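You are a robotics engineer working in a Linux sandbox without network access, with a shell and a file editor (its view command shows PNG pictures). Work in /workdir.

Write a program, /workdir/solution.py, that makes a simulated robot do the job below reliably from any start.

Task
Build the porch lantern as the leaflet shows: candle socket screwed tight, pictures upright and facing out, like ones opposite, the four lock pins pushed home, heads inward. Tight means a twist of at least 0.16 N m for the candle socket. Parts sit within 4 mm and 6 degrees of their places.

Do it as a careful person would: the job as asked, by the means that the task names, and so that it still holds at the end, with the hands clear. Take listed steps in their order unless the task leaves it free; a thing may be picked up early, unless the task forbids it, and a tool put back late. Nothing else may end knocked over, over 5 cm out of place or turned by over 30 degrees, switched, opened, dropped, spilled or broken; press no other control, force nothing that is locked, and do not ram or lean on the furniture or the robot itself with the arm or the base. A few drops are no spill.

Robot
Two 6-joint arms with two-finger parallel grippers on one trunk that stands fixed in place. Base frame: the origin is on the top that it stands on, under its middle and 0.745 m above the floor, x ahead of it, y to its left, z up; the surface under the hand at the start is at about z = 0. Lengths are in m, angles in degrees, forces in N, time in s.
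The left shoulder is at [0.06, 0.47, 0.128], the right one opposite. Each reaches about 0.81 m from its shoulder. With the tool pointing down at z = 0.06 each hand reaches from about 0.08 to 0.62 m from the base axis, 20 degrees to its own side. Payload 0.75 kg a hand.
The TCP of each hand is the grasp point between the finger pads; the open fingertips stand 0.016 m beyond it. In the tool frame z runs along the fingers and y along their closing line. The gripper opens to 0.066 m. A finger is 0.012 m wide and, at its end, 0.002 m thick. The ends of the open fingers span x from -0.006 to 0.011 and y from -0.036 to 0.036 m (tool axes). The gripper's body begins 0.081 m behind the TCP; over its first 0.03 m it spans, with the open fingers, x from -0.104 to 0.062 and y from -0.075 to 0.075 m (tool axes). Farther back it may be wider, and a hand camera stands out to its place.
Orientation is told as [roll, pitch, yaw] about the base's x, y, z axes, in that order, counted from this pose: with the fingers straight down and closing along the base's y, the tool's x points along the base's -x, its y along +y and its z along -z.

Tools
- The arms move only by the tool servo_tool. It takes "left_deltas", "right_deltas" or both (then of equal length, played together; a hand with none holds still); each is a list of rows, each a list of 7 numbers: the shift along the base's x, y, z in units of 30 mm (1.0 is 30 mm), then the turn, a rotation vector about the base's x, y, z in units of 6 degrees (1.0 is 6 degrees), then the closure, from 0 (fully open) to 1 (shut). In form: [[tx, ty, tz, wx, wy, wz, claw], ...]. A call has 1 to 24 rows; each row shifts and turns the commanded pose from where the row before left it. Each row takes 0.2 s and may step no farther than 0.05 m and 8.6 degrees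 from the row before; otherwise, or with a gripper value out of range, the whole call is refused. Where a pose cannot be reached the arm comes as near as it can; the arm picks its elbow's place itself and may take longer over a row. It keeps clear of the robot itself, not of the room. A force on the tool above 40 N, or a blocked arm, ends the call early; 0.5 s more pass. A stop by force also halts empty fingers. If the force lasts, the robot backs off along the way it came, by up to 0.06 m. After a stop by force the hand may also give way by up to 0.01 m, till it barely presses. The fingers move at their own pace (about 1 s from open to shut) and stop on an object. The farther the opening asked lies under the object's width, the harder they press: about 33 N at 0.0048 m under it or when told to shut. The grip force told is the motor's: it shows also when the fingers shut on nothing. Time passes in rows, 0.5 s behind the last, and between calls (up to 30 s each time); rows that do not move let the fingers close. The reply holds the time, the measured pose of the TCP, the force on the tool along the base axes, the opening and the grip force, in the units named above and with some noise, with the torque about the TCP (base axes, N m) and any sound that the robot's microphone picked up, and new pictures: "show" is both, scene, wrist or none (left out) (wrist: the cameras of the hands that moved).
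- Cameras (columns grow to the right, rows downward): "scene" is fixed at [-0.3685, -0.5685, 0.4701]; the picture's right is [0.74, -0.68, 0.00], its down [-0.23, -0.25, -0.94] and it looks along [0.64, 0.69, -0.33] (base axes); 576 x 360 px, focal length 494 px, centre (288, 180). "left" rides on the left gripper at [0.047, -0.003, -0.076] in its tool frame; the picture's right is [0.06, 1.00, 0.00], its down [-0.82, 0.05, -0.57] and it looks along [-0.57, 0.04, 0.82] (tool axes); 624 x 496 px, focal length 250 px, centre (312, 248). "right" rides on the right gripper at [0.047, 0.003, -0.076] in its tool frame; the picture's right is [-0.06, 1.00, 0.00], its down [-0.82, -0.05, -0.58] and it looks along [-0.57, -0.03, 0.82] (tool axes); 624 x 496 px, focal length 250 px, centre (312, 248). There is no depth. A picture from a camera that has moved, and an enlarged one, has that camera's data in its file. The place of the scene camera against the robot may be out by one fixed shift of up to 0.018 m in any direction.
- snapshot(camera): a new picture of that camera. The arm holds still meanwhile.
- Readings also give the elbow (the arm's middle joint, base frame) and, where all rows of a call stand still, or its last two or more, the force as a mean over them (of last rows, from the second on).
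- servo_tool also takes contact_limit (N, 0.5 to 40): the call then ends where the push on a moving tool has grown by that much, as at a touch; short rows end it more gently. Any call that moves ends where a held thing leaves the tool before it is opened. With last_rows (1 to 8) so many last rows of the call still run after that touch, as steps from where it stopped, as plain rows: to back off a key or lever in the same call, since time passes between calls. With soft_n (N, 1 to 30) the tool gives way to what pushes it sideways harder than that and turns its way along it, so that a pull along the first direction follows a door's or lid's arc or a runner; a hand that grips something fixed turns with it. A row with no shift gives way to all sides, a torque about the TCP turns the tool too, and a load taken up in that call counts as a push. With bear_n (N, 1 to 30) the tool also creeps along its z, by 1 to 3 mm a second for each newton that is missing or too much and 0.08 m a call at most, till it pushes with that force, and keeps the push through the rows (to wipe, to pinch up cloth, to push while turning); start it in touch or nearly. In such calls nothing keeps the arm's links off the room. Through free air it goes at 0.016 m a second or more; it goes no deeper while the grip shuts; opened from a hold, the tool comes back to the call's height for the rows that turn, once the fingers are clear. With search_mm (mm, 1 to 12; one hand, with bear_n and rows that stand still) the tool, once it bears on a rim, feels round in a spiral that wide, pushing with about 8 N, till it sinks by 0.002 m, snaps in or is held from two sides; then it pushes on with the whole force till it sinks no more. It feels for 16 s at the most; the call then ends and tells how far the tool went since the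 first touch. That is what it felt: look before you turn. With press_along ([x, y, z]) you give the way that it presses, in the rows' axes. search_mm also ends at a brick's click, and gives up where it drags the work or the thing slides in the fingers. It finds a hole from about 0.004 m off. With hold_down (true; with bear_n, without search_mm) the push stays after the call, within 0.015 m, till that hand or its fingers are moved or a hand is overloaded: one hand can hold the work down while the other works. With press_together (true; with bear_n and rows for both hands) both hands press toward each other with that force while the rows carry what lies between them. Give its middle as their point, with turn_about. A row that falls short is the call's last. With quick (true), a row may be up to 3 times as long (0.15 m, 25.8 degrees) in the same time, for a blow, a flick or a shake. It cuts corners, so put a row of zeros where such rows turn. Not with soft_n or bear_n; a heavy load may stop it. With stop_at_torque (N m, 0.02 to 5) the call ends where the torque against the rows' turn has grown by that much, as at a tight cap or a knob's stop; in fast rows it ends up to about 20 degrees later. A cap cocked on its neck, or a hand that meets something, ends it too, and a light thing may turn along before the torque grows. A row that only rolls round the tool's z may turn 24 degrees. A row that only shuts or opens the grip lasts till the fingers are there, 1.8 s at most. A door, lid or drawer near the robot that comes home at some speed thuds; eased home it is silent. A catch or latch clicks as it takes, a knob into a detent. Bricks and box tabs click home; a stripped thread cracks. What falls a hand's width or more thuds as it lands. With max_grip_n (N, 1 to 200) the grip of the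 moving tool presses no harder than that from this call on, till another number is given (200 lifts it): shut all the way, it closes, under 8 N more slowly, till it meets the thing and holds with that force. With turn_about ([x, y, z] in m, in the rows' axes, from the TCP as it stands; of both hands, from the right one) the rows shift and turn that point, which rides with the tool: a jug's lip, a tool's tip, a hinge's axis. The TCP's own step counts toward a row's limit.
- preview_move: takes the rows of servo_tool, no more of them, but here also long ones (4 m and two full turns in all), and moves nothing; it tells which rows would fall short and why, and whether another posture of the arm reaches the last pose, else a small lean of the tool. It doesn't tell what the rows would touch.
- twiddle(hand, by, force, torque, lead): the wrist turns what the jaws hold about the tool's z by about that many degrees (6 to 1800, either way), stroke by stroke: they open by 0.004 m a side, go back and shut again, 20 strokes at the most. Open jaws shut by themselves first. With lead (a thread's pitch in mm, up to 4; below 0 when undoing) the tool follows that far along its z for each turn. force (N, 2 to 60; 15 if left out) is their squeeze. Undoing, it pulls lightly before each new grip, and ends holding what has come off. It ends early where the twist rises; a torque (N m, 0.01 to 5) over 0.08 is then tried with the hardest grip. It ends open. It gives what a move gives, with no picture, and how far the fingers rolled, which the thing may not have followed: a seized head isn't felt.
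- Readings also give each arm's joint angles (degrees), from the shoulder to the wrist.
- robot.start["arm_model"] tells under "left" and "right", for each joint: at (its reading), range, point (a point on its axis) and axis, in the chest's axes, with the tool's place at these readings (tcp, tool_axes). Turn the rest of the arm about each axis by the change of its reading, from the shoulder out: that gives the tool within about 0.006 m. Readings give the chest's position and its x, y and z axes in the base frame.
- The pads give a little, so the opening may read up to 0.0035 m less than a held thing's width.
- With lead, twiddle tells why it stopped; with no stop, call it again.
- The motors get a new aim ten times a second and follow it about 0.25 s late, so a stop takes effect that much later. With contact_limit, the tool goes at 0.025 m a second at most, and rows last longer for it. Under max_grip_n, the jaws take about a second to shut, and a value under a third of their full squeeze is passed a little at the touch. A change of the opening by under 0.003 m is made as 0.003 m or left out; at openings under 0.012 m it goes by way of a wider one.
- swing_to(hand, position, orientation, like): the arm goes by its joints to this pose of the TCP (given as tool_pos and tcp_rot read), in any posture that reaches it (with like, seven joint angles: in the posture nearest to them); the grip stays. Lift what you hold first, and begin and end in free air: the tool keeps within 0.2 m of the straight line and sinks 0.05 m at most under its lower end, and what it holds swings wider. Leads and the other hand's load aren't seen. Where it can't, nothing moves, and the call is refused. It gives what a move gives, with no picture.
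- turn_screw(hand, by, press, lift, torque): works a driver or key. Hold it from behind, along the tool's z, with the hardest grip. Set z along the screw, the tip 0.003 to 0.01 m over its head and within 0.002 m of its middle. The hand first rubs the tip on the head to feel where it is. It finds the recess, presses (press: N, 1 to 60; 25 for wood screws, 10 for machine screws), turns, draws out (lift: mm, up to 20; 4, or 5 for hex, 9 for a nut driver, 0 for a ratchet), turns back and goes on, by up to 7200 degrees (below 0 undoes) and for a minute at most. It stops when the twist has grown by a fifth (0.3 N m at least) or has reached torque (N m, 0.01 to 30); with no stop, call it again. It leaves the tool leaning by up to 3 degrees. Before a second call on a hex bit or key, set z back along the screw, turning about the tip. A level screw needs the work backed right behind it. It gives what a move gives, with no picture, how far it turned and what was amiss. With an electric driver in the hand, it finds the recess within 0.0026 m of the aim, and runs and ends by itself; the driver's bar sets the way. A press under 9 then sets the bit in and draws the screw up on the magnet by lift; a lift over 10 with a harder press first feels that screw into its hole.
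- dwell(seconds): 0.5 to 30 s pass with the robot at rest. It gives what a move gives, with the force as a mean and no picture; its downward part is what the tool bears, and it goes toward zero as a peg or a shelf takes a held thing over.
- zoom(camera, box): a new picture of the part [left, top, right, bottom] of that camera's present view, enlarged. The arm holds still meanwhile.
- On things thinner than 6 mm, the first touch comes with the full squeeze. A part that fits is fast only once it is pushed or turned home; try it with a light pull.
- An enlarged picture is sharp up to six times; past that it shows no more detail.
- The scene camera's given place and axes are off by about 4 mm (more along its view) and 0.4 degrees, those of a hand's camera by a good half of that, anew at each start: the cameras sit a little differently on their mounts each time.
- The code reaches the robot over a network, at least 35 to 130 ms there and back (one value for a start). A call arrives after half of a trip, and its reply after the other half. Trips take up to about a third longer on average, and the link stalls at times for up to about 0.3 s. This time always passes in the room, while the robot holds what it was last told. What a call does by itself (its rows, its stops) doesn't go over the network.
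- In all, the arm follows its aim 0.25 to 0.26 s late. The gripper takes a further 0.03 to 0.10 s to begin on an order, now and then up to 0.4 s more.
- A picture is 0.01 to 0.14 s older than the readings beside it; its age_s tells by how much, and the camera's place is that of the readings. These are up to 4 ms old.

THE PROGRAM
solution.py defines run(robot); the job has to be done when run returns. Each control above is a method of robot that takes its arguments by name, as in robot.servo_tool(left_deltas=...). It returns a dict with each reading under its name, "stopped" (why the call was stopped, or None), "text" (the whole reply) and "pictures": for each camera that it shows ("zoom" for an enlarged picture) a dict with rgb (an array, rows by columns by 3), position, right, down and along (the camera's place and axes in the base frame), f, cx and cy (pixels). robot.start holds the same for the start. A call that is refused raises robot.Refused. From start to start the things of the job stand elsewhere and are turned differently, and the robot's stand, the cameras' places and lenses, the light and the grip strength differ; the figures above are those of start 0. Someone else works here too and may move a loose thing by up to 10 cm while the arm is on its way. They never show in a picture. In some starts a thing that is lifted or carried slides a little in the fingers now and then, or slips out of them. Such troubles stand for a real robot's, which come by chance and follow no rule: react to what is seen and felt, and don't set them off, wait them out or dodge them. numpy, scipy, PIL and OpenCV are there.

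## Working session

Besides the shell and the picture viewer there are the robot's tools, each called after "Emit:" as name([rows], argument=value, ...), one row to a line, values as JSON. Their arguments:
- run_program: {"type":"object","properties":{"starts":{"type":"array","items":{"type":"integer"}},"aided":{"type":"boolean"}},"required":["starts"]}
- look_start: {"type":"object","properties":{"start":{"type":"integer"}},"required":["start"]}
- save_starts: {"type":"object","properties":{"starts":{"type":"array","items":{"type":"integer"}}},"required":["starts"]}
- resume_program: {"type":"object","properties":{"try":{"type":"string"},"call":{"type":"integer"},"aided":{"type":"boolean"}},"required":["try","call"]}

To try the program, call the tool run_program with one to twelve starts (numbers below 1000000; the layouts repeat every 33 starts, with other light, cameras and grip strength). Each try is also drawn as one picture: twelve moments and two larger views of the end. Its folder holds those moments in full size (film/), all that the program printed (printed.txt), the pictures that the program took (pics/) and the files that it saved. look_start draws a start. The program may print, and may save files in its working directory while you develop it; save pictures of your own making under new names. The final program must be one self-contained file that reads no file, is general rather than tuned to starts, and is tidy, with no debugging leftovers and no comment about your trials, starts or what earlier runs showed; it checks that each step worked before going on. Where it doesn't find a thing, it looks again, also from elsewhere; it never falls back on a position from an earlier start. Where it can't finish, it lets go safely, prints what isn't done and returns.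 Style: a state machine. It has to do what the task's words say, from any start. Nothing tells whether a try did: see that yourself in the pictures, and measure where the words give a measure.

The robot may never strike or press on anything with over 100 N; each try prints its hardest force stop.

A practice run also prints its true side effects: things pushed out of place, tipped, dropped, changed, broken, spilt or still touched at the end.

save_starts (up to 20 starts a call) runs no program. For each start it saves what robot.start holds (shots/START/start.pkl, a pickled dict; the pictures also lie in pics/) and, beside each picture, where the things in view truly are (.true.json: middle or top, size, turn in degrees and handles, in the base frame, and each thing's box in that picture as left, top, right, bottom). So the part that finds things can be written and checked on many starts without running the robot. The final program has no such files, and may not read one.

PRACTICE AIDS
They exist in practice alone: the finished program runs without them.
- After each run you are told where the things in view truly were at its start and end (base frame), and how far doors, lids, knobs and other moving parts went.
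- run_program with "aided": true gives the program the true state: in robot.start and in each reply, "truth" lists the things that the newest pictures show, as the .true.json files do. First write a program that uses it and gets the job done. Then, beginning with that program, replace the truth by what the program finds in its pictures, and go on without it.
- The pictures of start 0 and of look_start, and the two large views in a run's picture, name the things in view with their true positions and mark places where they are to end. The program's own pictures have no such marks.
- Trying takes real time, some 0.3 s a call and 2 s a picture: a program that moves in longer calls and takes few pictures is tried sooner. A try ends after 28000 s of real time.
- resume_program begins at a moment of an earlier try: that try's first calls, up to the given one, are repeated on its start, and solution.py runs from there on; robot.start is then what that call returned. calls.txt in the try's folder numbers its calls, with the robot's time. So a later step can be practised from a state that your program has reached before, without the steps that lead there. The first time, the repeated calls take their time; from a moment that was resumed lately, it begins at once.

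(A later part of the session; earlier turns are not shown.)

```bash
cd /workdir; sed -n 1,330p src/z_job.py
```

```text
# ---------------------------------------------------------------- the job

TIGHT = 0.29
TIGHT_WHEN_SLIPPING = 0.23
HOME = 2.5 * MM
NEARLY_HOME = 3.5 * MM
JAMMING = {PANEL: 7.0, SOCKET: 7.0}
MOST_SETBACKS = 8
MOST_ROUNDS = 120
MOST_WINDING = 8 * 360 * DEG
PLAYS = {SOCKET: spread([0.3, 0.3, 1.5], 0.5), CANDLE: spread([0.5, 0.5, 2], [0.7, 0.7, 5]),
         POST: spread(0.3, [0.5, 0.5, 1.5]), PANEL: spread(0.6, 0.5), FRAME: spread(0.8, 0.4),
         PIN: spread([2, 0.4, 0.4], 3)}
JOSTLED = spread([1, 1, 0.05], [0.05, 0.05, 0.6])


class Job:
    """The state machine. Each state is a method that returns the next state.

    `choose` settles what comes next. A part goes by `approach`, `grasp`, `carry`, `align`, `insert`,
    `press`, `release` and `verify`. A state whose check fails leads to `recover`.
    """

    def __init__(self, robot):
        self.world = World()
        self.link = Link(robot, self.world)
        self.left, self.right = (Arm(self.world, self.link, name) for name in ('left', 'right'))
        self.eyes = Eyes(self.world, self.link)
        add = self.world.add
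        self.base, self.frame = add('base', BASE), add('frame', FRAME)
        self.socket, self.candle = add('socket', SOCKET), add('candle', CANDLE)
        self.holder, self.rack = add('post holder', POST_HOLDER), add('panel holder', PANEL_HOLDER)
        self.leaflet = add('leaflet', LEAFLET)
        self.posts = [add('post', POST) for _ in range(4)]
        self.panels = [add('panel', UNREAD_PANEL) for _ in range(4)]
        self.pins = [add('pin', PIN) for _ in range(4)]
        self.parts = [self.socket, self.candle, *self.posts, *self.panels, self.frame, *self.pins]
        self.post_seats = [post_seat(self.base, corner) for corner in range(4)]
        self.panel_seats, self.frame_seats, self.pin_seats = [], [], []
        self.state, self.move, self.passed = 'calibrate', None, set()
        self.rounds, self.setbacks, self.wound, self.tries = 0, 0, 0.0, collections.Counter()

    def run(self):
        while self.state:
            try:
                self.state = getattr(self, self.state)()
            except (StepFailed, ValueError) as failure:
                print(f'{self.state}: {failure}')
                self.setbacks += 1
                self.state = 'recover' if self.setbacks < MOST_SETBACKS else 'give_up'

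    # ------------------------------------------------------------ helpers

    def other(self, arm):
        return self.right if arm is self.left else self.left

    def park(self, arm):
        joints = np.array([-25 * arm.side, -42, 108, 0, 80, 0]) * DEG
        if norm(joints - arm.joints) > 0.1:
            travel(arm, joints)

    def free_arm(self, point):
        """The empty hand that is nearest to a point, with the other one out of its way."""
        arm = nearest_arm([arm for arm in self.world.arms if not arm.held], point)
        if not self.other(arm).held:
            self.park(self.other(arm))
        return arm

    def noise(self):
        return min(0.5 * self.setbacks, 2)

    def back_off(self, arm, opening):
        """Opens the fingers and draws the hand back."""
        arm.held = None
        arm.set_opening(min(opening, WIDEST))
        arm.shift(-arm.pose()[:3, 2] * STANDOFF, 6 * MM)

    # ------------------------------------------------------------ getting to know the table

    def calibrate(self):
        """Finds the base and learns from it how the arms truly stand."""
        self.world.floor, self.world.area[1, 0] = TALLEST, 0.52
        self.base.known = False
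        for arm in self.world.arms:
            arm.doubt_calibration()
        self.park(self.right)
        for _ in range(8):
            if not self.base.known:
                self.eyes.scan(self.left, [self.base], np.array([0.34, 0.08, 0]))
        if not self.base.known:
            raise StepFailed('the base was not found')
        album = self.eyes.calibrate(self.left, self.base, 6)
        self.park(self.left)
        album += self.eyes.calibrate(self.right, self.base, 6)
        self.eyes.recalibrate(self.base, album)
        self.passed.add('calibrate')
        return 'survey'

    def survey(self):
        """Looks over the table till every thing is found, first round where a lost one was last."""
        wanted = [body for body in self.world.bodies if not body.known and body is not self.rack]
        if 'survey' in self.passed:
            wanted = [body for body in wanted if body is not self.leaflet]
        self.eyes.times_seen[:] = 0
        for view, side in enumerate([-1] * 3 + [1] * 4 + [-1, -1, 1, 1] * 3):
            missing = [body for body in wanted if not body.known]
            if not missing:
                break
            self.world.floor = min(max(2 * body.shape.half[2] for body in missing) + 0.03, TALLEST)
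            focus = missing[0].last_place if view < 5 else None
            rails = [panel.middle() for panel in self.panels if panel.known]
            if rails and not self.rack.known and view % 3:
                focus = rails[0]
            self.eyes.scan(self.free_arm(np.array([0.3, side, 0]) if focus is None else focus), missing, focus)
            self.fill_holders()
        self.passed.add('survey')
        self.world.floor, self.world.area = 0.0, WORK_AREA
        missing = [body for body in wanted if not body.known and body is not self.leaflet]
        if missing:
            raise StepFailed(f'the {missing[0].name} was not found')
        return 'choose'

    def seek(self):
        """Looks for a thing that the pictures no longer show where it was, with the hands kept high."""
        body = min(self.doubted(), key=lambda one: one.parent is not None)
        body.agreement = TRUSTED
        if body.parent is None and body in self.parts:
            body.lose()
        elif body.parent is None:
            self.world.floor = TALLEST
            for arm in self.world.arms:
                self.park(arm)
            if not self.eyes.relocate(self.free_arm(body.middle()), body) and (body.load() or body is self.base):
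                body.miss()
                raise StepFailed(f'the {body.name} was not found again')
        else:
            body.loosen(body.slack)
            if not self.examine(body, self.free_arm(body.middle()), 2):
                body.lose()
            elif body.seat and body is not self.socket:
                body.fast = body.seat.shortfall(body) < NEARLY_HOME
        return 'choose'

    def doubted(self):
        return [body for body in self.world.bodies if body.known and body.agreement < DOUBTED
                and body not in (self.left.held, self.right.held)]

    def fill_holders(self):
        """A found holder tells where its posts are, and the panels where their holder is."""
        if self.holder.known and 'posts' not in self.passed:
            self.passed.add('posts')
            for post, place in zip(self.posts, POST_PLACES):
                post.put(self.holder, self.holder.pose() @ pose(place * MM), IN_HOLDER)
                post.sunk = POST_FOOT * MM
        if all(panel.known for panel in self.panels) and not self.rack.known:
            self.place_rack(np.array([apply(panel.pose(), UP * PANEL_HEIGHT * MM) for panel in self.panels]))

    def place_rack(self, rails):
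        """Sets the panels' holder under their top rails; a rail that is out of line is sought anew."""
        across = np.linalg.svd(rails[:, :2] - rails[:, :2].mean(0))[2][0]
        normals = np.array([panel.pose()[:2, 1] for panel in self.panels])
        normal = np.sign(normals @ across) @ normals
        where = pose(rails.mean(0) * (1, 1, 0), rot_z(np.arctan2(-normal[0], normal[1])))
        tops = np.array(sorted(apply(inverse(where), rails)[:, :2] / MM, key=lambda top: top[1]))
        if np.abs(tops - np.c_[np.zeros(4), RACK_SLOTS]).max() > 18:
            self.panels[norm(rails - np.median(rails, axis=0), axis=1).argmax()].known = False
            return
        self.rack.put(None, where, spread([7, 5, 0.3], [0.1, 0.1, 2.5]), SHOVED)
        for panel, slot, top in zip(self.panels, RACK_SLOTS, tops):
            lean = np.clip((slot - top[1]) / PANEL_HEIGHT, -3 * DEG, 3 * DEG)
            panel.put(self.rack, where @ pose(np.array([0, slot, RACK_FLOOR]) * MM, rot_x(lean)), IN_RACK)
            panel.sunk = 18 * MM

    def study_posts(self):
        """Looks at the posts' heads from three sides for their grooves and holes."""
        posts, arm, lines = [post for post in self.posts if not post.seat], self.free_arm(self.holder.middle()), []
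        for _ in range(3):
            heads = np.vstack([apply(post.pose(), box(12, 12, 110, POST_TOP) * MM) for post in posts])
            self.eyes.aim(arm, heads, posts, (0.16, 0.26), lines, steep=0.65)
            self.eyes.look(arm.camera, [self.holder], heads)
            for post in posts:
                self.eyes.orient(post)
            lines.append(self.eyes.line_of_sight(arm.camera, heads))
        if not all(post.votes.any() for post in posts):
            raise StepFailed('the grooves of the posts were not made out')
        return 'choose'

    def study_panels(self):
        """Reads the panels' pictures, and settles their sides by the way the frame is best put on."""
        for attempt in range(12):
            unread = [panel for panel in self.panels if not panel.kind]
            if not unread:
                break
            panel = unread[attempt % len(unread)]
            likely = next((other.pose()[:3, 1] for other in self.panels if other.kind), panel.middle())
            turned_away = (panel.pose()[:3, 1] @ likely < 0) != (attempt % 3 == 2)
            where, arm = panel.pose() @ pose(rotation=rot_z(np.pi * turned_away)), self.free_arm(panel.middle())
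            self.eyes.aim(arm, apply(where, OVER_MOTIF[::7]), distances=(0.2, 0.34), steep=0.85, front=-where[:3, 1])
            self.eyes.look(arm.camera, [self.rack, *unread], np.vstack([panel.corners() for panel in self.panels]))
            for panel in unread:
                self.eyes.identify(panel)
        kinds = collections.Counter(panel.kind for panel in self.panels)
        if kinds['maple'] != 2 or kinds['pine'] != 2:
            for panel in self.panels:
                if kinds[panel.kind] > 2:
                    panel.kind, panel.shape = None, UNREAD_PANEL
            raise StepFailed('the pictures on the panels were not made out')
        posts = [seat.body for seat in self.post_seats]
        quarter = min((0, 1), key=lambda first: Planner(
            self.world, [self.frame], [frame_seat(self.base, posts, first + half) for half in (0, 2)]).best()[0])
        self.frame_seats = [frame_seat(self.base, posts, quarter + half) for half in (0, 2)]
        self.panel_seats = [panel_seat(self.base, posts, (quarter + side) % 4) for side in range(4)]
        self.pin_seats = [pin_seat(post) for post in posts]
        return 'choose'

    # ------------------------------------------------------------ settling what comes next

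    def next_step(self):
        """The parts and the seats of the first step of the leaflet that is not done."""
        maples, pines = ([panel for panel in self.panels if panel.kind in (kind, None)] for kind in ('maple', 'pine'))
        steps = [([self.socket], socket_seats(self.base)), ([self.candle], candle_seats(self.socket)),
                 (self.posts, self.post_seats), (maples, self.panel_seats[::2]), (pines, self.panel_seats[1::2]),
                 ([self.frame], self.frame_seats), (self.pins, self.pin_seats)]
        for parts, seats in steps:
            bodies = [body for body in parts if not body.seat]
            if bodies:
                return bodies, [seat for seat in seats if not seat.body]
        return [], []

    def room_making_move(self):
        """A move that clears the place where the lantern is to stand, or draws a far base there."""
        small = [self.socket, self.candle, *self.pins]
        for body in (*small, self.base):
            if body in self.passed or self.tries[body] == 3 or self.socket.seat:
                continue
            self.tries[body] += 1
            goal = building_place(self.world, self.base, small if body in small else [])
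            future = [(blend(self.base.pose(), goal, share), BASE) for share in (0.5, 1)]
            if body in self.pins:
                move = plan_clearing(self.world, body, future + [(goal, LANTERN)], self.parts[:-4])
            elif np.allclose(goal, self.base.pose()):
                move = None
            elif body in small:
                move = plan_clearing(self.world, body, future, [])
            else:
                move = Planner(self.world, [body], [Seat(None, goal)]).best()[1]
            if move:
                return move
            self.passed.add(body)
        return None

    def choose(self):
        """Settles which part comes next, and with which hand and grip."""
        self.rounds += 1
        if self.rounds > MOST_ROUNDS:
            return 'give_up'
        if 'calibrate' not in self.passed:
            return 'calibrate'
        self.world.floor = 0.0
        if self.doubted():
            return 'seek'
        if 'survey' not in self.passed or not all(body.known for body in (self.base, self.holder, *self.parts)):
            return 'survey'
        bodies, seats = self.next_step()
        started = [body for body in self.parts if body.seat and not body.fast]
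        held = [arm.held for arm in self.world.arms if arm.held]
        self.move = None if held or started else self.room_making_move()
        if self.move:
            return 'approach'
        if started:
            seat = started[0].seat
            self.move = Planner(self.world, started[:1], [seat], self.noise()).finish(seat, seat.shortfall(started[0]))
        elif not bodies:
            return 'inspect'
        elif bodies[0].shape is POST and not all(post.votes.any() for post in bodies):
            return 'study_posts'
        elif bodies[0] in self.panels and not self.panel_seats:
            return 'study_panels'
        else:
            self.move = plan_move(self.world, held or bodies, seats, self.noise())
        if not self.move:
            for body in started:
                body.agreement = 0.0
            raise StepFailed(f'no grip brings the {(started or bodies)[0].name} to its place')
        return 'carry' if held else 'approach'

    # ------------------------------------------------------------ taking a part

    def approach(self):
        """Brings the open hand to the part, and looks at it twice on the way."""
        body, arm, grip = self.move.body, self.move.arm, self.move.grip
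        if self.other(arm).held is not body:
            self.park(self.other(arm))
        arm.set_opening(min(grip.width + SPARE, WIDEST))
        for back in (70 * MM, STANDOFF):
            before = body.pose()
            joints = arm.joints_for(drawn_back(before @ grip.pose, back))
            if back > STANDOFF and Room(arm).clearance(joints) < 10 * MM:
                continue
            travel(arm, joints)
            if not any(body in self.eyes.look(arm.camera, [body], margin=margin) for margin in (0.025, 0.08)):
                body.miss()
                raise StepFailed(f'the {body.name} is not where it was')
            if body.shape is POST and self.eyes.orient(body) or norm(difference(before, body.pose())[:3]) > 12 * MM:
                raise StepFailed(f'the {body.name} does not stand as planned')
        return 'pinch' if isinstance(grip, Pinch) else 'grasp'

    def reach_in(self):
        """Moves the open fingers round the part."""
        arm, goal = self.move.arm, self.move.body.pose() @ self.move.grip.pose
        if arm.advance(goal, apply(goal, [PINCH]), goal[:3, 2], 3.5 * MM, patience=12 * MM) > 3 * MM:
            arm.shift(-goal[:3, 2] * STANDOFF)
            raise StepFailed(f'the fingers did not get round the {self.move.body.name}')

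    def grasp(self):
        """Closes the fingers on the part and takes it from where it is."""
        body, arm, grip = self.move.body, self.move.arm, self.move.grip
        self.reach_in()
        arm.set_opening(0)
        if abs(arm.opening + 1.2 * MM - grip.width) > 1.8 * MM:
            self.back_off(arm, grip.width + SPARE)
            raise StepFailed(f'the fingers did not close on the {body.name}')
        giver = self.other(arm)
        body.origin = (body.parent, body.local, body.sunk, body.slack) if body.sunk else None
        take_in_hand(body, arm, grip)
        if body is self.base:
            return 'drag'
        if body.seat:
            return 'screw' if body is self.socket else 'press'
        if giver.held:
```

```bash
cd /workdir; sed -n 331,627p src/z_job.py; sed -n 178,202p src/i_grips.py
```

```text
            self.back_off(giver, giver.grip.width + SPARE)
            self.park(giver)
            self.eyes.look(arm.camera, [body])
            return 'choose'
        self.eyes.look(arm.camera, [body])
        arm.shift((body.pose()[:3, 2] if body.sunk else UP) * (body.sunk + HOVER))
        body.sunk = 0.0
        body.loosen(body.slack / 16)
        self.eyes.look(arm.camera, [body])
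        return 'carry'

    def drag(self):
        """Slides the base over the table by its stud, with the finger tips resting on it."""
        self.move.arm.shift((self.move.seat.home() - self.base.pose())[:3, 3] * (1, 1, 0) - 1.5 * MM * UP)
        self.passed.add(self.base)
        return 'release'

    def carry(self):
        """Takes the part to just before its seat, or to where the other hand is to take it."""
        body, arm, seat = self.move.body, self.move.arm, self.move.seat
        self.park(self.other(arm))
        travel(arm, arm.joints_for((seat.home() if self.move.then else seat.waiting()) @ inverse(body.local)))
        body.loosen(body.slack / 36)
        if not self.move.then:
            return 'align' if seat.mates else 'press'
        for camera in (arm.camera, self.eyes.scene):
            self.eyes.look(camera, [body])
        self.move = self.move.then
        return 'approach'

    # ------------------------------------------------------------ putting it in

    def tool_goal(self, gap):
        """The tool's pose that brings the held part to a gap before its first touch."""
        return self.move.seat.path(gap) @ inverse(self.move.body.local)

    def sight(self, cameras):
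        """Measures the held part against its mates, as a whole and where they are to meet."""
        body, seat = self.move.body, self.move.seat
        pairs = np.stack([apply(body.pose(), seat.keys), seat.targets()], axis=1)
        for camera in cameras:
            self.eyes.look(camera, [body, *seat.mates], np.vstack([body.corners(), *pairs]), 0.02)
            for pair in pairs:
                if norm(seat.doubt(body)) > 0.4 * seat.play:
                    self.eyes.look(camera, [body, *seat.mates], pair, 0.02)

    def sight_from_aside(self, limits):
        """Lets the other hand look from new sides, once for each limit that the doubt is over, in plays."""
        body, arm, seat = self.move.body, self.move.arm, self.move.seat
        for limit in limits:
            doubt, observer = seat.doubt(body), self.other(arm)
            if norm(doubt) > limit * seat.play:
                points = np.vstack([apply(body.pose(), seat.keys), seat.targets()])
                points = np.vstack([points + offset for offset in box(8, 8, -4, 12) * MM])
                future = arm.solids(arm.joints_for(self.tool_goal(self.move.short - seat.depth)))
                self.eyes.aim(observer, points, unlike=[doubt / norm(doubt)], extra=future, steep=0.4)
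                self.sight([observer.camera])
        if self.base.agreement < DOUBTED + 0.1:
            self.base.miss()
            raise StepFailed('the base is not where it was')
        if norm(seat.doubt(body)) > 3 * seat.play:
            raise StepFailed(f'the pictures do not tell where the {body.name} is')

    def align(self):
        """Measures the part against its seat, by its own hand's camera and from the side."""
        self.sight([self.move.arm.camera, self.eyes.scene])
        self.sight_from_aside((0.55, 0.55, 1.3, 1.3))
        return 'insert'

    def feed(self, gap, step, way=None, **options):
        """Moves the held part along its seat's way to a gap; gives what is left of that way."""
        body, seat, goal = self.move.body, self.move.seat, self.tool_goal(gap)
        keys = apply(goal @ body.local, seat.keys if seat.mates else [(0, 0, 0)])
        return self.move.arm.advance(goal, keys, seat.heading() if way is None else way, step,
                                     most=JAMMING.get(body.shape, np.inf), **options)

    def insert(self):
        """Starts the part in its seat, and feels whether it goes in."""
        body, arm, seat = self.move.body, self.move.arm, self.move.seat
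        if body.shape is PIN:
            self.feed(HOVER / 2, 2 * MM, -UP)
        elif seat.lead_in and self.feed(seat.lead_in - 5 * MM, 2.5 * MM) > 2.5 * MM or self.feed(10 * MM, 3 * MM) > 4 * MM:
            raise StepFailed(f'the {body.name} met something on its way in')
        self.sight([arm.camera])
        if norm(seat.doubt(body)) > seat.play:
            self.sight([self.other(arm).camera])
        self.sight_from_aside((1.5, 1.5))
        reach = min(seat.depth - self.move.short, 7 * MM)
        if reach - self.feed(-reach, 1.8 * MM, guided=reach - 3 * MM) < min(3.5 * MM, seat.depth / 4):
            raise StepFailed(f'the {body.name} did not go in')
        body.seat, seat.body = seat, body
        return 'screw' if body is self.socket else 'press'

    def press(self):
        """Moves the part on till it is home, or as near to that as the hand can go.

        A panel outside its grooves would fall over, so it is let go only if it went in freely and shows there.
        """
        body, arm, seat, short = self.move.body, self.move.arm, self.move.seat, self.move.short
        beyond = 0.0 if short else 4 * MM if seat.parent and seat.way[2] else 1.5 * MM
        left = self.feed(short - seat.depth - beyond, 5 * MM, guided=np.inf, patience=8 * MM)
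        if body.shape is PANEL:
            cameras = (arm.camera, self.other(arm).camera, self.eyes.scene)
            if left > 20 * MM or not any(body in self.eyes.look(camera, [body, *seat.mates]) for camera in cameras):
                body.unseat()
                raise StepFailed('the panel does not run in its grooves')
        return 'release'

    def pinch(self):
        """Squeezes a pin home between its head and the far side of the tenon."""
        pin, arm, grip = self.move.body, self.move.arm, self.move.grip
        self.reach_in()
        arm.close_along(grip.width + 2 * MM, PINCHED, pin.seat.heading() * (grip.width - PINCHED) / 2)
        arm.set_opening(0)
        out = arm.opening + 1.2 * MM - PINCHED
        out, doubt = (max(out, 0), 0.5) if out > -1.5 * MM else (pin.seat.shortfall(pin) / 2, 8)
        pin.put(pin.seat.parent, pin.seat.home() @ pose((-out, 0, 0)), spread([doubt, 0.5, 0.5], 2), PLAYS[PIN])
        self.back_off(arm, arm.opening + SPARE)
        return 'verify'

    def screw(self):
        """Turns the socket by one stroke, and presses on it so that the base does not turn along."""
        arm, tight = self.move.arm, False
        if tilt_of(arm.pose() @ inverse(self.move.grip.pose)) > 4 * DEG:
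            self.wound += 90 * DEG
            return 'regrip'
        end = arm.joints[5] + Room(arm, [self.base]).free_roll(1, self.move.grip.width + SPARE)
        self.wound += max(end - arm.joints[5], 90 * DEG)
        for _ in range(6):
            arm.bear_down(9 * MM)
            if end - arm.joints[5] < 4 * DEG or not arm.roll(end - arm.joints[5], 5 * DEG, stop_at_torque=0.1):
                break
            tight = self.tighten(end)
            if tight:
                break
        self.base.loosen(spread([1, 1, 0], [0, 0, 2]))
        return 'release' if tight else 'regrip'

    def tighten(self, end):
        """Turns on in small steps while the socket resists; True once the twist is high, or stays fairly high."""
        arm, twists = self.move.arm, []
        arm.bear_down(9 * MM)
        for _ in range(int((end - arm.joints[5]) / (2 * DEG))):
            arm.roll(2 * DEG, 1.1 * DEG)
            twists.append(arm.twist())
            if twists[-1] > TIGHT or len(twists) > 7 and np.median(twists[-5:]) > TIGHT_WHEN_SLIPPING:
                return True
            if len(twists) > 4 and max(twists[-3:]) < 0.12:
                break
        return False

    def regrip(self):
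        """Lets go of the socket and turns the hand back for the next stroke."""
        arm, grip = self.move.arm, self.move.grip
        self.let_go(grip.width + SPARE)
        if self.wound > MOST_WINDING:
            self.socket.unseat()
            self.socket.sunk, self.wound = 8 * MM, 0.0
            raise StepFailed('the socket does not come tight')
        arm.roll(Room(arm, [self.base]).free_roll(-1, grip.width + SPARE), 8 * DEG)
        self.eyes.look(arm.camera, [self.socket, self.base])
        spin = yaw_of(inverse(self.socket.pose()) @ arm.pose() @ inverse(grip.pose))
        self.socket.put(self.base, self.socket.pose() @ pose(rotation=rot_z(spin)), PLAYS[SOCKET])
        return 'grasp'

    def let_go(self, opening):
        """Leaves the part in its seat or on the table."""
        body, arm, seat = self.move.body, self.move.arm, self.move.seat
        where = body.pose()
        arm.relax()
        if body.seat:
            out = max(seat.shortfall(body), 0) if body.shape in (PIN, SOCKET) else 0
            body.put(seat.parent, seat.home() @ pose(-seat.way * out), PLAYS[body.shape])
            self.base.loosen(JOSTLED)
        else:
            resting = pose(where[:3, 3] * (1, 1, 0), rot_z(yaw_of(where)))
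            body.put(None, resting, spread([1.5, 1.5, 0.3], [0.2, 0.2, 5]), SHOVED)
        self.back_off(arm, opening)

    def release(self):
        """Lets go; how far in the part has come is then left to the pictures."""
        body, seat = self.move.body, self.move.seat
        out = max(seat.shortfall(body), 0) if body.shape is not PIN else 0
        self.let_go(self.move.grip.width + LOOSE)
        if body.seat:
            body.loosen(spread(np.abs(seat.way) * (3 + out / MM / 2), 0))
        return 'verify'

    # ------------------------------------------------------------ checking

    def examine(self, body, arm, first_view=0):
        """Looks at a part, also from new places, till it is clear how it sits; False if it does not show.

        A look from above or from afar tells the height poorly, so a part that seems off is looked at again.
        """
        seen, lines, seat = False, [], body.seat
        for view in range(first_view, 4):
            if view > 1:
                self.eyes.aim(arm, body.corners(), [body], unlike=lines, steep=0.5)
            camera = self.eyes.scene if view == 1 else arm.camera
            seen |= body in self.eyes.look(camera, [body, self.base], body.corners(), 0.03)
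            lines.append(self.eyes.line_of_sight(arm.camera, body.corners()))
            if seen and (not seat or seat.depth_doubt(body) < MM):
                if not seat or view > 1 or not seat.way[2] or abs(seat.shortfall(body)) < HOME:
                    break
                body.loosen(spread([0, 0, 3], 0))
        if seat and seat.shortfall(body) < -5 * MM:
            body.put(seat.parent, seat.home(), PLAYS[body.shape])
            return False
        return seen

    def verify(self):
        """Checks that the part sits where it should; else it is pressed again, or taken out."""
        body, seat = self.move.body, self.move.body.seat
        if not self.examine(body, self.move.arm):
            body.miss()
            raise StepFailed(f'the {body.name} is not where it was left')
        if seat:
            out = seat.shortfall(body)
            if out > seat.depth - 2 * MM:
                body.unseat()
                body.sunk = max(seat.depth + seat.lead_in - out, 0) * abs(seat.way[2])
                raise StepFailed(f'the {body.name} is not in its seat')
            body.fast = out < HOME
            if body.fast:
                self.setbacks = 0
            elif not self.move.short:
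                raise StepFailed(f'the {body.name} stands {out / MM:.0f} mm out')
        return 'choose'

    def inspect(self):
        """Looks the finished lantern over, and takes the hands away."""
        arm = self.free_arm(self.base.middle())
        for pin in self.pins:
            pin.loosen(PLAYS[PIN])
        heads = np.vstack([pin.corners() for pin in self.pins])
        self.eyes.aim(arm, heads, self.pins, (0.2, 0.35), steep=0.9)
        self.eyes.look(arm.camera, [self.frame, *self.pins])
        for pin in self.pins:
            pin.fast = pin.seat.shortfall(pin) < NEARLY_HOME
        if not all(pin.fast for pin in self.pins):
            raise StepFailed('a pin has come out again')
        return 'finish'

    # ------------------------------------------------------------ when a step fails

    def recover(self):
        """Frees a held part from its seat, or the hand from a seated part, for a new try."""
        if self.move and not self.move.body.known:
            self.guess_fall(self.move.body, self.move.seat)
        for arm in self.world.arms:
            arm.anchor()
            body, seat = arm.held, self.move and self.move.seat
            if body and (body.seat or body is self.base):
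                self.let_go(arm.grip.width + LOOSE)
            elif body:
                body.loosen(body.slack / 9)
                if seat and seat.mates and norm(seat.across() @ difference(seat.home(), body.pose())[:3]) < 0.03:
                    way_out = seat.depth + seat.lead_in + 12 * MM - seat.shortfall(body)
                    if way_out > -HOVER:
                        arm.shift(-seat.heading() * max(way_out, 5 * MM))
        return 'choose'

    def guess_fall(self, body, seat):
        """A part that slipped right over its holder or its seat is first sought there."""
        def over(where):
            return norm((where - body.pose())[:2, 3]) < 12 * MM
        if body.origin and over(body.origin[0].pose() @ body.origin[1]):
            holder, local, body.sunk, slack = body.origin
            body.put(holder, holder.pose() @ local, slack)
        elif seat and seat.mates and over(seat.home()):
            body.put(seat.parent, seat.home(), PLAYS[body.shape] + spread(np.abs(seat.way) * 8, 0))
            body.seat, seat.body = seat, body
        body.agreement, self.move = 0.0, None

    def give_up(self):
        """Sets down what a hand still holds."""
        for arm in self.world.arms:
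            with contextlib.suppress(StepFailed):
                if arm.held and not arm.held.seat and arm.held is not self.base:
                    set_down(arm)
            with contextlib.suppress(StepFailed):
                if arm.held:
                    self.back_off(arm, arm.grip.width + SPARE)
        return 'finish'

    def finish(self):
        for arm in self.world.arms:
            with contextlib.suppress(StepFailed):
                self.park(arm)
        undone = [body.name for body in self.parts if not body.fast]
        print('Not in place: ' + ', '.join(undone) if undone else 'The lantern is built.')
        return None


def run(robot):
    Job(robot).run()
RELAY_COST = 0.6
PINCHED = 25.8 * MM
EASY_REACH = 0.56
LONGEST_DRAG = 0.11
FEWEST_GRIPS = 8


class Pinch(Grip):
    """A grip on the head of a started pin and on the far side of its tenon."""

    def __init__(self, heading, lean, out):
        super().__init__((out / MM / 2 - 0.9, 0, low_point(lean, 8.5)), heading, lean, (PINCHED + out) / MM)


class Move:
    """One arm's share in bringing a part on: its grip, and the seat where it lets go.

    The hand opens `short` before the part is home, or once the hand of the move `then` has it.
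    """

    def __init__(self, body, arm, grip, seat=None, short=0.0, then=None):
        self.body, self.arm, self.grip, self.seat = body, arm, grip, seat
        self.short, self.then = short, then
```

```bash
cd /workdir; cat src/f_find.py src/h_eyes.py
```

```text
# ---------------------------------------------------------------- finding things by colour

TABLE_HUE = np.array([0.25, 0.32])
# Ranges of log brightness, log red/green and log green/blue, counted from the table's colour.
COLOURS = {
    'dark': ((-0.95, -0.1), (-0.14, 0.08), (-0.34, -0.11)),
    'red': ((-1.8, 0.2), (0.12, 0.9), (-0.25, 0.3)),
    'brass': ((-1.6, 0.6), (-0.15, 0.4), (0.17, 1.5)),
    'wood': ((0.22, 1.2), (-0.3, -0.06), (-0.15, 0.06)),
    'wax': ((0.25, 1.2), (-0.3, -0.11), (-0.25, -0.08)),
    'paper': ((0.05, 1.3), (-0.42, -0.13), (-0.48, -0.16)),
    'maple': ((-1.8, 0.3), (0.5, 2.5), (-0.6, 0.3)),
    'pine': ((-2.0, 0.0), (-1.6, -0.42), (-0.4, 0.6)),
}


def log_colours(rgb):
    logs = np.log(cv2.GaussianBlur(rgb.astype(np.float32), (0, 0), 0.7) + 8)
    return np.dstack([logs.mean(2), logs[..., 0] - logs[..., 1], logs[..., 1] - logs[..., 2]])


def in_work_area(points):
    return ((points[..., :2] > WORK_AREA[0]) & (points[..., :2] < WORK_AREA[1])).all(-1)


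class Pattern:
    """Points of a resting shape that show its colour from above, and points that do not."""

    def __init__(self, shape, colour, marks, blanks, step, least, height=0.0, yaws=None):
        self.shape, self.colour, self.least, self.height = shape, colour, least, height * MM
        self.marks, self.blanks, self.step = np.vstack(marks) * MM, np.vstack(blanks) * MM, step * MM
        reach = norm((self.marks - self.marks[0])[:, :2], axis=1).max()
        count = int(2 * np.pi / shape.symmetry * reach / self.step) + 1 if shape.symmetry else 1
        self.yaws = np.arange(count) * 2 * np.pi / max(shape.symmetry, 1) / count if yaws is None else yaws


def lattice(xs, ys, zs):
    return np.array(list(itertools.product(xs, ys, zs)), float)


def border(half, z, count=4):
    return along(np.array(outline(rectangle(half, half, z))), np.full(4, count))[0]


def post_set_shape():
    """The holder with its posts, as far as they look the same in any turn."""
    solids, edges = [box(56, 56, 0, 31)], wires(box(56, 56, 0, 31))
    for x, y, z in POST_PLACES:
        shaft, head = box(11, 11, z, z + POST_BODY, x, y), box(6, 6, z + POST_BODY, z + POST_TOP, x, y)
        solids += [shaft, head]
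        edges += wires(shaft) + uprights(head)
    return Shape(solids, edges, symmetry=4)


def rail_shape():
    """The top rail of a panel, which shows from above however the panels hide each other."""
    rail = box(PANEL_HALF_WIDTH, 2.5, PANEL_HEIGHT - 9, PANEL_HEIGHT)
    return Shape([rail], outline(rail[4:]) + uprights(rail), symmetry=2)


PATTERNS = {
    'base': Pattern(BASE, 'dark', [lattice((12, -12, 34, -34), (20, -20, 36, -36), [BASE_TOP]),
                                   border(70, BASE_TOP)], [border(92, BASE_TOP)], 7, 0.72),
    'leaflet': Pattern(LEAFLET, 'paper', [on_leaflet((0, -100, 100, -200, 200), (10, 50, 130, 200, 290))],
                       [lattice([-14], np.arange(-200, 201, 50), [0]), on_leaflet((-228, 228), (0, 15, 30))],
                       10, 0.5, yaws=np.arange(-24, 25, 3) * DEG),
    'post holder': Pattern(post_set_shape(), 'red',
                           [place + lattice([0], [0], (165, 135, 100, 60, 15)) for place in POST_PLACES],
                           [lattice((-60, 0, 60), (-32, 32), (100, 165)),
                            lattice((-32, 32), (-60, 0, 60), (100, 165)),
                            POST_PLACES + (0, 0, 190)], 5, 0.5),
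    'panel': Pattern(rail_shape(), 'wood',
                     [lattice((0, -12, 12, -24, 24, -36, 36, -49, 49), [0], [PANEL_HEIGHT])],
                     [lattice((-30, 0, 30), (-9, 9), [PANEL_HEIGHT]),
                      lattice((-59, -58, 58, 59), (-1, 1), [PANEL_HEIGHT])], 2, 0.65, RACK_FLOOR),
    'frame': Pattern(FRAME, 'dark', [lattice((35, -35), [0], [12]), border(68, 12), border(53, 12, 3)],
                     [border(88, 12), lattice((-25, 0, 25), (-29, 29), [12])], 6, 0.6),
    'socket': Pattern(SOCKET, 'brass', [[(0, 0, 28)], circle(16, 29, 12)], [circle(30, 26, 12)], 3, 0.55),
    'candle': Pattern(CANDLE, 'wax', [circle(9, 50, 6), circle(14, 50, 10)], [circle(25, 50, 12)],
                      3, 0.5),
    'pin': Pattern(PIN, 'wood', [[(-7, 0, 16)], lattice((-10, -4), (-3, 3), [16]),
                                 lattice((8, 12, 16, 20, 23), [0], [6])],
                   [lattice((12, 20), (-8, 8), [6]), [(33, 0, 6), (-21, 0, 16), (-7, 12, 16),
                                                      (-7, -12, 16)]], 1.6, 0.55),
}


class Colours:
    """A picture's colours, counted from the table's, and which pixels show no known thing."""

    def __init__(self, world, picture):
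        self.picture, self.where = picture, picture.camera.pose()
        self.values = log_colours(picture.rgb)
        grid = np.stack(np.meshgrid(*(np.arange(3, size + 3, 6) for size in picture.size)), -1)
        ground = self.on_plane(grid.reshape(-1, 2), 0.0)
        clear = ~world.screen(picture.camera, self.where)(apply(inverse(self.where), ground))
        self.clear = clear.reshape(grid.shape[:2])
        cells = np.minimum(grid.reshape(-1, 2), picture.size - 1)[clear & in_work_area(ground)]
        table = self.values[cells[:, 1], cells[:, 0]]
        table = table[(np.abs(table[:, 1:] - TABLE_HUE) < 0.09).all(1)]
        if len(table) > 700:
            picture.camera.table_colours.append(np.median(table, axis=0))
        self.values -= np.median(picture.camera.table_colours or [(4.75, *TABLE_HUE)], axis=0)

    def on_plane(self, pixels, height):
        """Where the pixels' rays meet a level plane, or else a point far along them."""
        rays = np.c_[(pixels - self.picture.centre) / self.picture.focal, np.ones(len(pixels))]
        rays = rays @ self.where[:3, :3].T
        length = (self.where[2, 3] - height) / np.maximum(-rays[:, 2:], 1e-6)
        return self.where[:3, 3] + rays * np.clip(length, 0.01, 2)

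    def mask(self, colour):
        low, high = np.array(COLOURS[colour]).T
        return ((self.values > low) & (self.values < high)).all(2)

    def sample(self, mask, points):
        """The mask at points of the base frame, and which of them can be told."""
        pixels = self.picture.project(apply(inverse(self.where), points))
        x, y = np.moveaxis(np.clip(pixels.round(), 0, self.picture.size - 1).astype(int), -1, 0)
        return mask[y, x], self.picture.contains(pixels, 0) & self.clear[y // 6, x // 6]

    def candidates(self, pattern, count=4):
        """The resting poses at which a pattern matches best."""
        mask = self.mask(pattern.colour)
        y, x = np.nonzero(mask)
        keys = self.on_plane(np.c_[x, y][self.clear[y // 6, x // 6]], pattern.marks[0, 2] + pattern.height)
        keys = keys[in_work_area(keys)]
        keys = keys[np.unique(np.round(keys[:, :2] / pattern.step) @ (1, 4096), return_index=True)[1]]
        keys = keys[RANDOM.permutation(len(keys))[:2500]]
        scores, poses = [], []
        for yaw in pattern.yaws:
            origins = keys - rot_z(yaw) @ pattern.marks[0]
            score = np.zeros(len(keys))
            for points, sign, share in ((pattern.marks, 1, 0.75), (pattern.blanks, -1, 0.5)):
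                hits, told = self.sample(mask, origins[:, None] + points @ rot_z(yaw).T)
                score += sign * (hits & told).sum(1) / np.maximum(told.sum(1), 1)
                score -= told.mean(1) < share
            scores.append(score)
            poses.append(np.c_[origins[:, :2], np.full(len(keys), yaw)])
        scores, poses, found = np.concatenate(scores), np.concatenate(poses), []
        while len(found) < count and len(scores) and scores.max() > pattern.least:
            x, y, yaw = poses[(scores + 1e-3 * RANDOM.random(len(scores))).argmax()]
            found.append(pose((x, y, pattern.height), rot_z(yaw)))
            scores[norm(poses[:, :2] - (x, y), axis=1) < min(pattern.shape.radius, 0.025) + 3 * pattern.step] = -1
        return found


# ---------------------------------------------------------------- looking

SIGHT = np.array([-0.12, 0.0, 0.993])
RESTING = spread([15, 15, 0.4], [0.2, 0.2, 10])
LEANING = spread([15, 15, 0.5], [2.5, 0.3, 10])
ASTRAY = spread([20, 20, 0.2], [0.1, 0.1, 5])
SHOVED = spread([5, 5, 0.1], [0.1, 0.1, 3])
IN_RACK = spread([0.7, 0.3, 0.2], [2.5, 0.15, 0.3])
IN_HOLDER = spread(0.5, [0.8, 0.8, 2.5])
MOTIF = lattice(np.arange(-21, 22, 3), [1.8], np.arange(50, 98, 3)) * MM
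OVER_MOTIF = MOTIF - (0, 5 * MM, 0)


class Eyes:
    """Aims the cameras, takes pictures and works them into the estimate."""

    def __init__(self, world, link):
        self.world, self.link = world, link
        start = link.robot.start['pictures']
        self.scene = Camera(world, 'scene', None, camera_pose(start['scene']), spread(12, 0.45),
                            start['scene'])
        self.cells = lattice(*(np.arange(low + 0.02, high, 0.035) for low, high in WORK_AREA.T), [0.02])
        self.times_seen = np.zeros(len(self.cells))
        self.picture = None

    def shoot(self, camera, points=None, margin=0.012):
        """A picture, enlarged to the given points; None if they are out of view."""
        if points is None:
            data = self.link.call('snapshot', camera=camera.name)['pictures'][camera.name]
        else:
            seen = apply(inverse(camera.pose()), points)
            pixels = camera.lens.project(seen)
            if not camera.lens.contains(pixels, -20).any():
                return None
            scale = camera.lens.focal / max(np.median(seen[:, 2]), 0.03)
            low, high = (np.clip(ends, 0, camera.lens.size) for ends in
                         (pixels.min(0) - margin * scale, pixels.max(0) + margin * scale))
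            share = np.clip(max(*(high - low) / camera.lens.size, scale / 5000), 1 / 6, 1)
            size = camera.lens.size * share
            corner = np.clip((low + high - size) / 2, 0, camera.lens.size - size)
            box = [float(value) for value in (*corner, *corner + size)]
            data = self.link.call('zoom', camera=camera.name, box=box)['pictures']['zoom']
        for arm in self.world.arms:
            if arm.camera is camera:
                arm.stand_at(camera_pose(data) @ inverse(arm.mount))
        return Picture(data, camera)

    def measure(self, picture, watched=()):
        """Fits the known bodies in a picture, the large and steady ones first."""
        bodies = [body for body in self.world.bodies if body.known and body.shape is not LEAFLET]
        bodies.sort(key=lambda body: (body.shape is not BASE, body not in watched, -body.shape.radius))
        return self.world.measure(picture, bodies, watched)

    def look(self, camera, watched, points=None, margin=0.012):
        """Measures what shows in a picture of some bodies; gives those that are where they seem."""
        points = np.vstack([body.corners() for body in watched]) if points is None else points
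        self.picture = self.shoot(camera, points, margin)
        fits = self.measure(self.picture, watched) if self.picture else {}
        return [body for body, fit in fits.items() if fit.good]

    def orient(self, post):
        """Lets the last picture vote on which way a post's grooves and hole face; True if that is new."""
        local = post.local
        for quarter in range(4):
            post.local = local @ pose(rotation=rot_z(quarter * np.pi / 2))
            fit = self.world.fit(self.picture, post, 1.0)
            post.votes[quarter] += (fit.matches - 0.5).sum() if fit else 0
        best = int(post.votes.argmax())
        post.local, post.votes = local @ pose(rotation=rot_z(best * np.pi / 2)), np.roll(post.votes, -best)
        if best:
            post.forget(IN_HOLDER)
        return best != 0

    def identify(self, panel):
        """Tells from the last picture which tree a panel shows, and on which side."""
        camera, colours = self.picture.camera, Colours(self.world, self.picture)
        for where in (panel.pose(), panel.pose() @ pose(rotation=rot_z(np.pi))):
            points = apply(where, MOTIF)[self.in_view(camera, camera.pose(), apply(where, OVER_MOTIF), lens=self.picture)]
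            counts = {kind: colours.sample(colours.mask(kind), points)[0].sum() for kind in ('maple', 'pine')}
            kind = max(counts, key=counts.get)
            if counts[kind] > max(12, 0.12 * len(points), 4 * min(counts.values())):
                panel.put(panel.parent, where, IN_RACK / 4, IN_RACK)
                panel.kind, panel.shape = kind, PANEL
                return

    def in_view(self, camera, where, points, skip=(), lens=None):
        seen, lens = apply(inverse(where), points), lens or camera.lens
        visible = lens.contains(lens.project(seen), 8)
        visible[visible] = ~self.world.screen(camera, where, skip)(seen[visible])
        return visible

    def viewpoints(self, arm, target, distances, count=60, spin=0.5):
        """Joint angles at which the arm's camera has a target in its clear upper half."""
        offset = target - arm.shoulder.local[:3, 3]
        found = []
        for _ in range(count * 25):
            rotation = tool_rotation(np.arctan2(offset[1], offset[0]) + RANDOM.uniform(-1.7, 1.7),
                                     RANDOM.uniform(-0.2, 1.4), RANDOM.uniform(-spin, spin))
            place = target - rotation @ (SIGHT * RANDOM.uniform(*distances) + arm.mount[:3, 3])
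            joints = arm.joints_for(pose(place, rotation))
            if arm.room(joints) > 4 * DEG and np.abs(joints[3]) < 2 and place[0] > 0.1:
                found.append(joints)
            if len(found) == count:
                break
        return found

    def take_best(self, arm, views, worth, extra=()):
        """Moves the arm to the worthiest of the views that it can get to."""
        self.clear_view(arm)
        room = Room(arm, extra=extra)
        views = [joints for joints in views if room.clearance(joints) > TRAVEL_MARGIN + 4 * MM]
        values = [worth(joints, arm.pose_at(joints) @ arm.camera.local)
                  - 0.15 * norm((joints - arm.joints) * JOINT_LEVERS) for joints in views]
        for index in np.argsort(values)[::-1][:4]:
            try:
                room.route(views[index])
            except StepFailed:
                continue
            travel(arm, views[index])
            self.clear_view(arm)
            return

    @staticmethod
    def clear_view(arm):
        """Opens empty fingers, which else hide much of their camera's picture."""
        if not arm.held and arm.closure > 0.1 and Room(arm).clearance(arm.joints, WIDEST) > 6 * MM:
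            arm.set_opening(WIDEST)

    def aim(self, arm, points, skip=(), distances=(0.16, 0.42), unlike=(), extra=(), steep=0.6, front=(0, 0, 0)):
        """Moves an arm to where its camera sees the points well, from a new side or from their front if need be."""
        target = points.mean(0)

        def worth(_, where):
            line = where[:3, 3] - target
            direction = line / norm(line)
            likeness = max([abs(direction @ other) for other in unlike], default=0)
            return 2 * self.in_view(arm.camera, where, points, skip).mean() - 1.2 * norm(line) \
                - likeness ** 2 - 0.6 * abs(direction[2] - steep) + 3 * min(direction @ front, 0.45)
        self.take_best(arm, self.viewpoints(arm, target, distances), worth, extra)

    def line_of_sight(self, camera, points):
        line = camera.pose()[:3, 3] - points.mean(0)
        return line / norm(line)

    def scan(self, arm, wanted, focus=None):
        """Looks at the part of the table seen least, and finds what it can of the wanted bodies."""
        need = 0.35 ** self.times_seen * (1 if focus is None else
                                          np.exp(-norm(self.cells - focus, axis=1) / 0.12))
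        near = need * (norm(self.cells - arm.shoulder.local[:3, 3], axis=1) < 0.68)
        targets = self.cells[RANDOM.choice(len(near), 12, p=near ** 2 / (near ** 2).sum())]

        def covered(where):
            offsets = where[:3, 3] - self.cells
            return self.in_view(arm.camera, where, self.cells) \
                & (norm(offsets, axis=1) < 0.62) & (norm(offsets[:, :2], axis=1) < 1.2 * offsets[:, 2])
        views = [view for target in targets for view in self.viewpoints(arm, target, (0.34, 0.5), 5, 1.5)]
        self.take_best(arm, views, lambda _, where: 4 * need[covered(where)].sum() / need.sum())
        self.spot(arm.camera, wanted)
        self.times_seen += covered(arm.camera.pose())

    def spot(self, camera, wanted):
        """Finds wanted bodies in a camera's present view."""
        picture = self.shoot(camera)
        self.measure(picture)
        for name, pattern in PATTERNS.items():
            missing = [body for body in wanted if body.name == name and not body.known]
            guesses = Colours(self.world, picture).candidates(pattern, len(missing) + 1) if missing else []
            for guess in guesses:
                close = picture
                if missing and pattern.shape.radius < 0.06:
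                    close = self.shoot(camera, apply(guess, pattern.shape.corners), 0.025)
                    guess = next(iter(Colours(self.world, close).candidates(pattern, 1)), None)
                if missing and guess is not None and self.confirm(close, missing[0], pattern, guess):
                    missing.pop(0)

    def confirm(self, picture, body, pattern, guess):
        """Takes a guess as the body's pose if the edges bear it out."""
        rail = body.name == 'panel'
        body.put(None, guess, LEANING if rail else RESTING, SHOVED)
        scale = picture.focal / norm(picture.camera.pose()[:3, 3] - body.middle())
        shape, body.shape = body.shape, pattern.shape
        fit = self.world.fit(picture, body, 2 + 1.2 * pattern.step * scale)
        body.shape, body.known = shape, bool(fit and fit.good and fit.support > (0.75 if rail else 0.58))
        if body.known:
            self.world.absorb(picture.camera, body, fit)
        return body.known

    def relocate(self, arm, body):
        """Finds a large thing that may have been shifted with all that stands in it."""
        members, lines = [body, *body.load()], []
        surroundings = body.middle() + box(130, 130, 0, 60) * MM
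        for _ in range(3):
            self.aim(arm, surroundings, members, (0.4, 0.55), lines, steep=0.8)
            lines.append(self.line_of_sight(arm.camera, surroundings))
            picture = self.shoot(arm.camera, np.vstack([surroundings, *(one.corners() for one in members)]), 0.05)
            if picture and self.search(picture, body):
                return True
        return False

    def search(self, picture, body):
        """Tries a grid of places and turns round a body's pose, and takes the one that its edges bear out."""
        start, covariance, best = body.pose(), body.world.covariance.copy(), (0.0, None)
        shifts = [shift for shift in lattice(*[np.arange(-0.1, 0.11, 0.05)] * 2, [0]) if norm(shift) < 0.115]
        for yaw in (0, 12, -12, 24, -24, 38, -38):
            for shift in shifts:
                body.put(None, pose(shift) @ start @ pose(rotation=rot_z(yaw * DEG)), ASTRAY, SHOVED)
                fit = self.world.fit(picture, body, load=body.load())
                if fit and fit.good and fit.count > 80 and fit.support > best[0]:
                    best = (fit.support, fit, body.pose())
            if best[0] > 0.62:
                body.put(None, best[2], ASTRAY, SHOVED)
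                self.world.absorb(picture.camera, body, best[1])
                return True
        body.local, body.world.covariance = start, covariance
        return False

    def calibrate(self, arm, base, count):
        """Pictures of the base from postures that differ as much as they can."""
        top = apply(base.pose(), rectangle(80, 80, BASE_TOP) * MM)
        postures, album = [arm.joints], []
        for _ in range(count + 3):
            def worth(joints, where):
                novelty = min(norm((joints - other) * (2, 2, 2, 1, 1, 0.6)) for other in postures)
                return novelty + 2 * self.in_view(arm.camera, where, top, [base]).mean()
            self.take_best(arm, self.viewpoints(arm, top.mean(0), (0.3, 0.55), spin=1.6), worth)
            picture = self.shoot(arm.camera, apply(base.pose(), BASE.corners), 0.05)
            postures.append(arm.joints)
            fit = self.world.fit(picture, base)
            if fit and fit.good and fit.count > 60:
                self.world.absorb(arm.camera, base, fit)
                album.append((arm, arm.joints, fit))
            if len(album) == count:
                return album
        raise StepFailed(f'the {arm.name} camera does not show the base')

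    def recalibrate(self, base, album):
        """Works through the calibration fits anew, now about the nearly right values."""
        present = [arm.joints for arm in self.world.arms]
        for arm in self.world.arms:
            arm.doubt_calibration()
        base.forget(RESTING)
        for arm, joints, fit in album:
            arm.set_joints(joints)
            self.world.absorb(arm.camera, base, fit)
        for arm, joints in zip(self.world.arms, present):
            arm.set_joints(joints)
```

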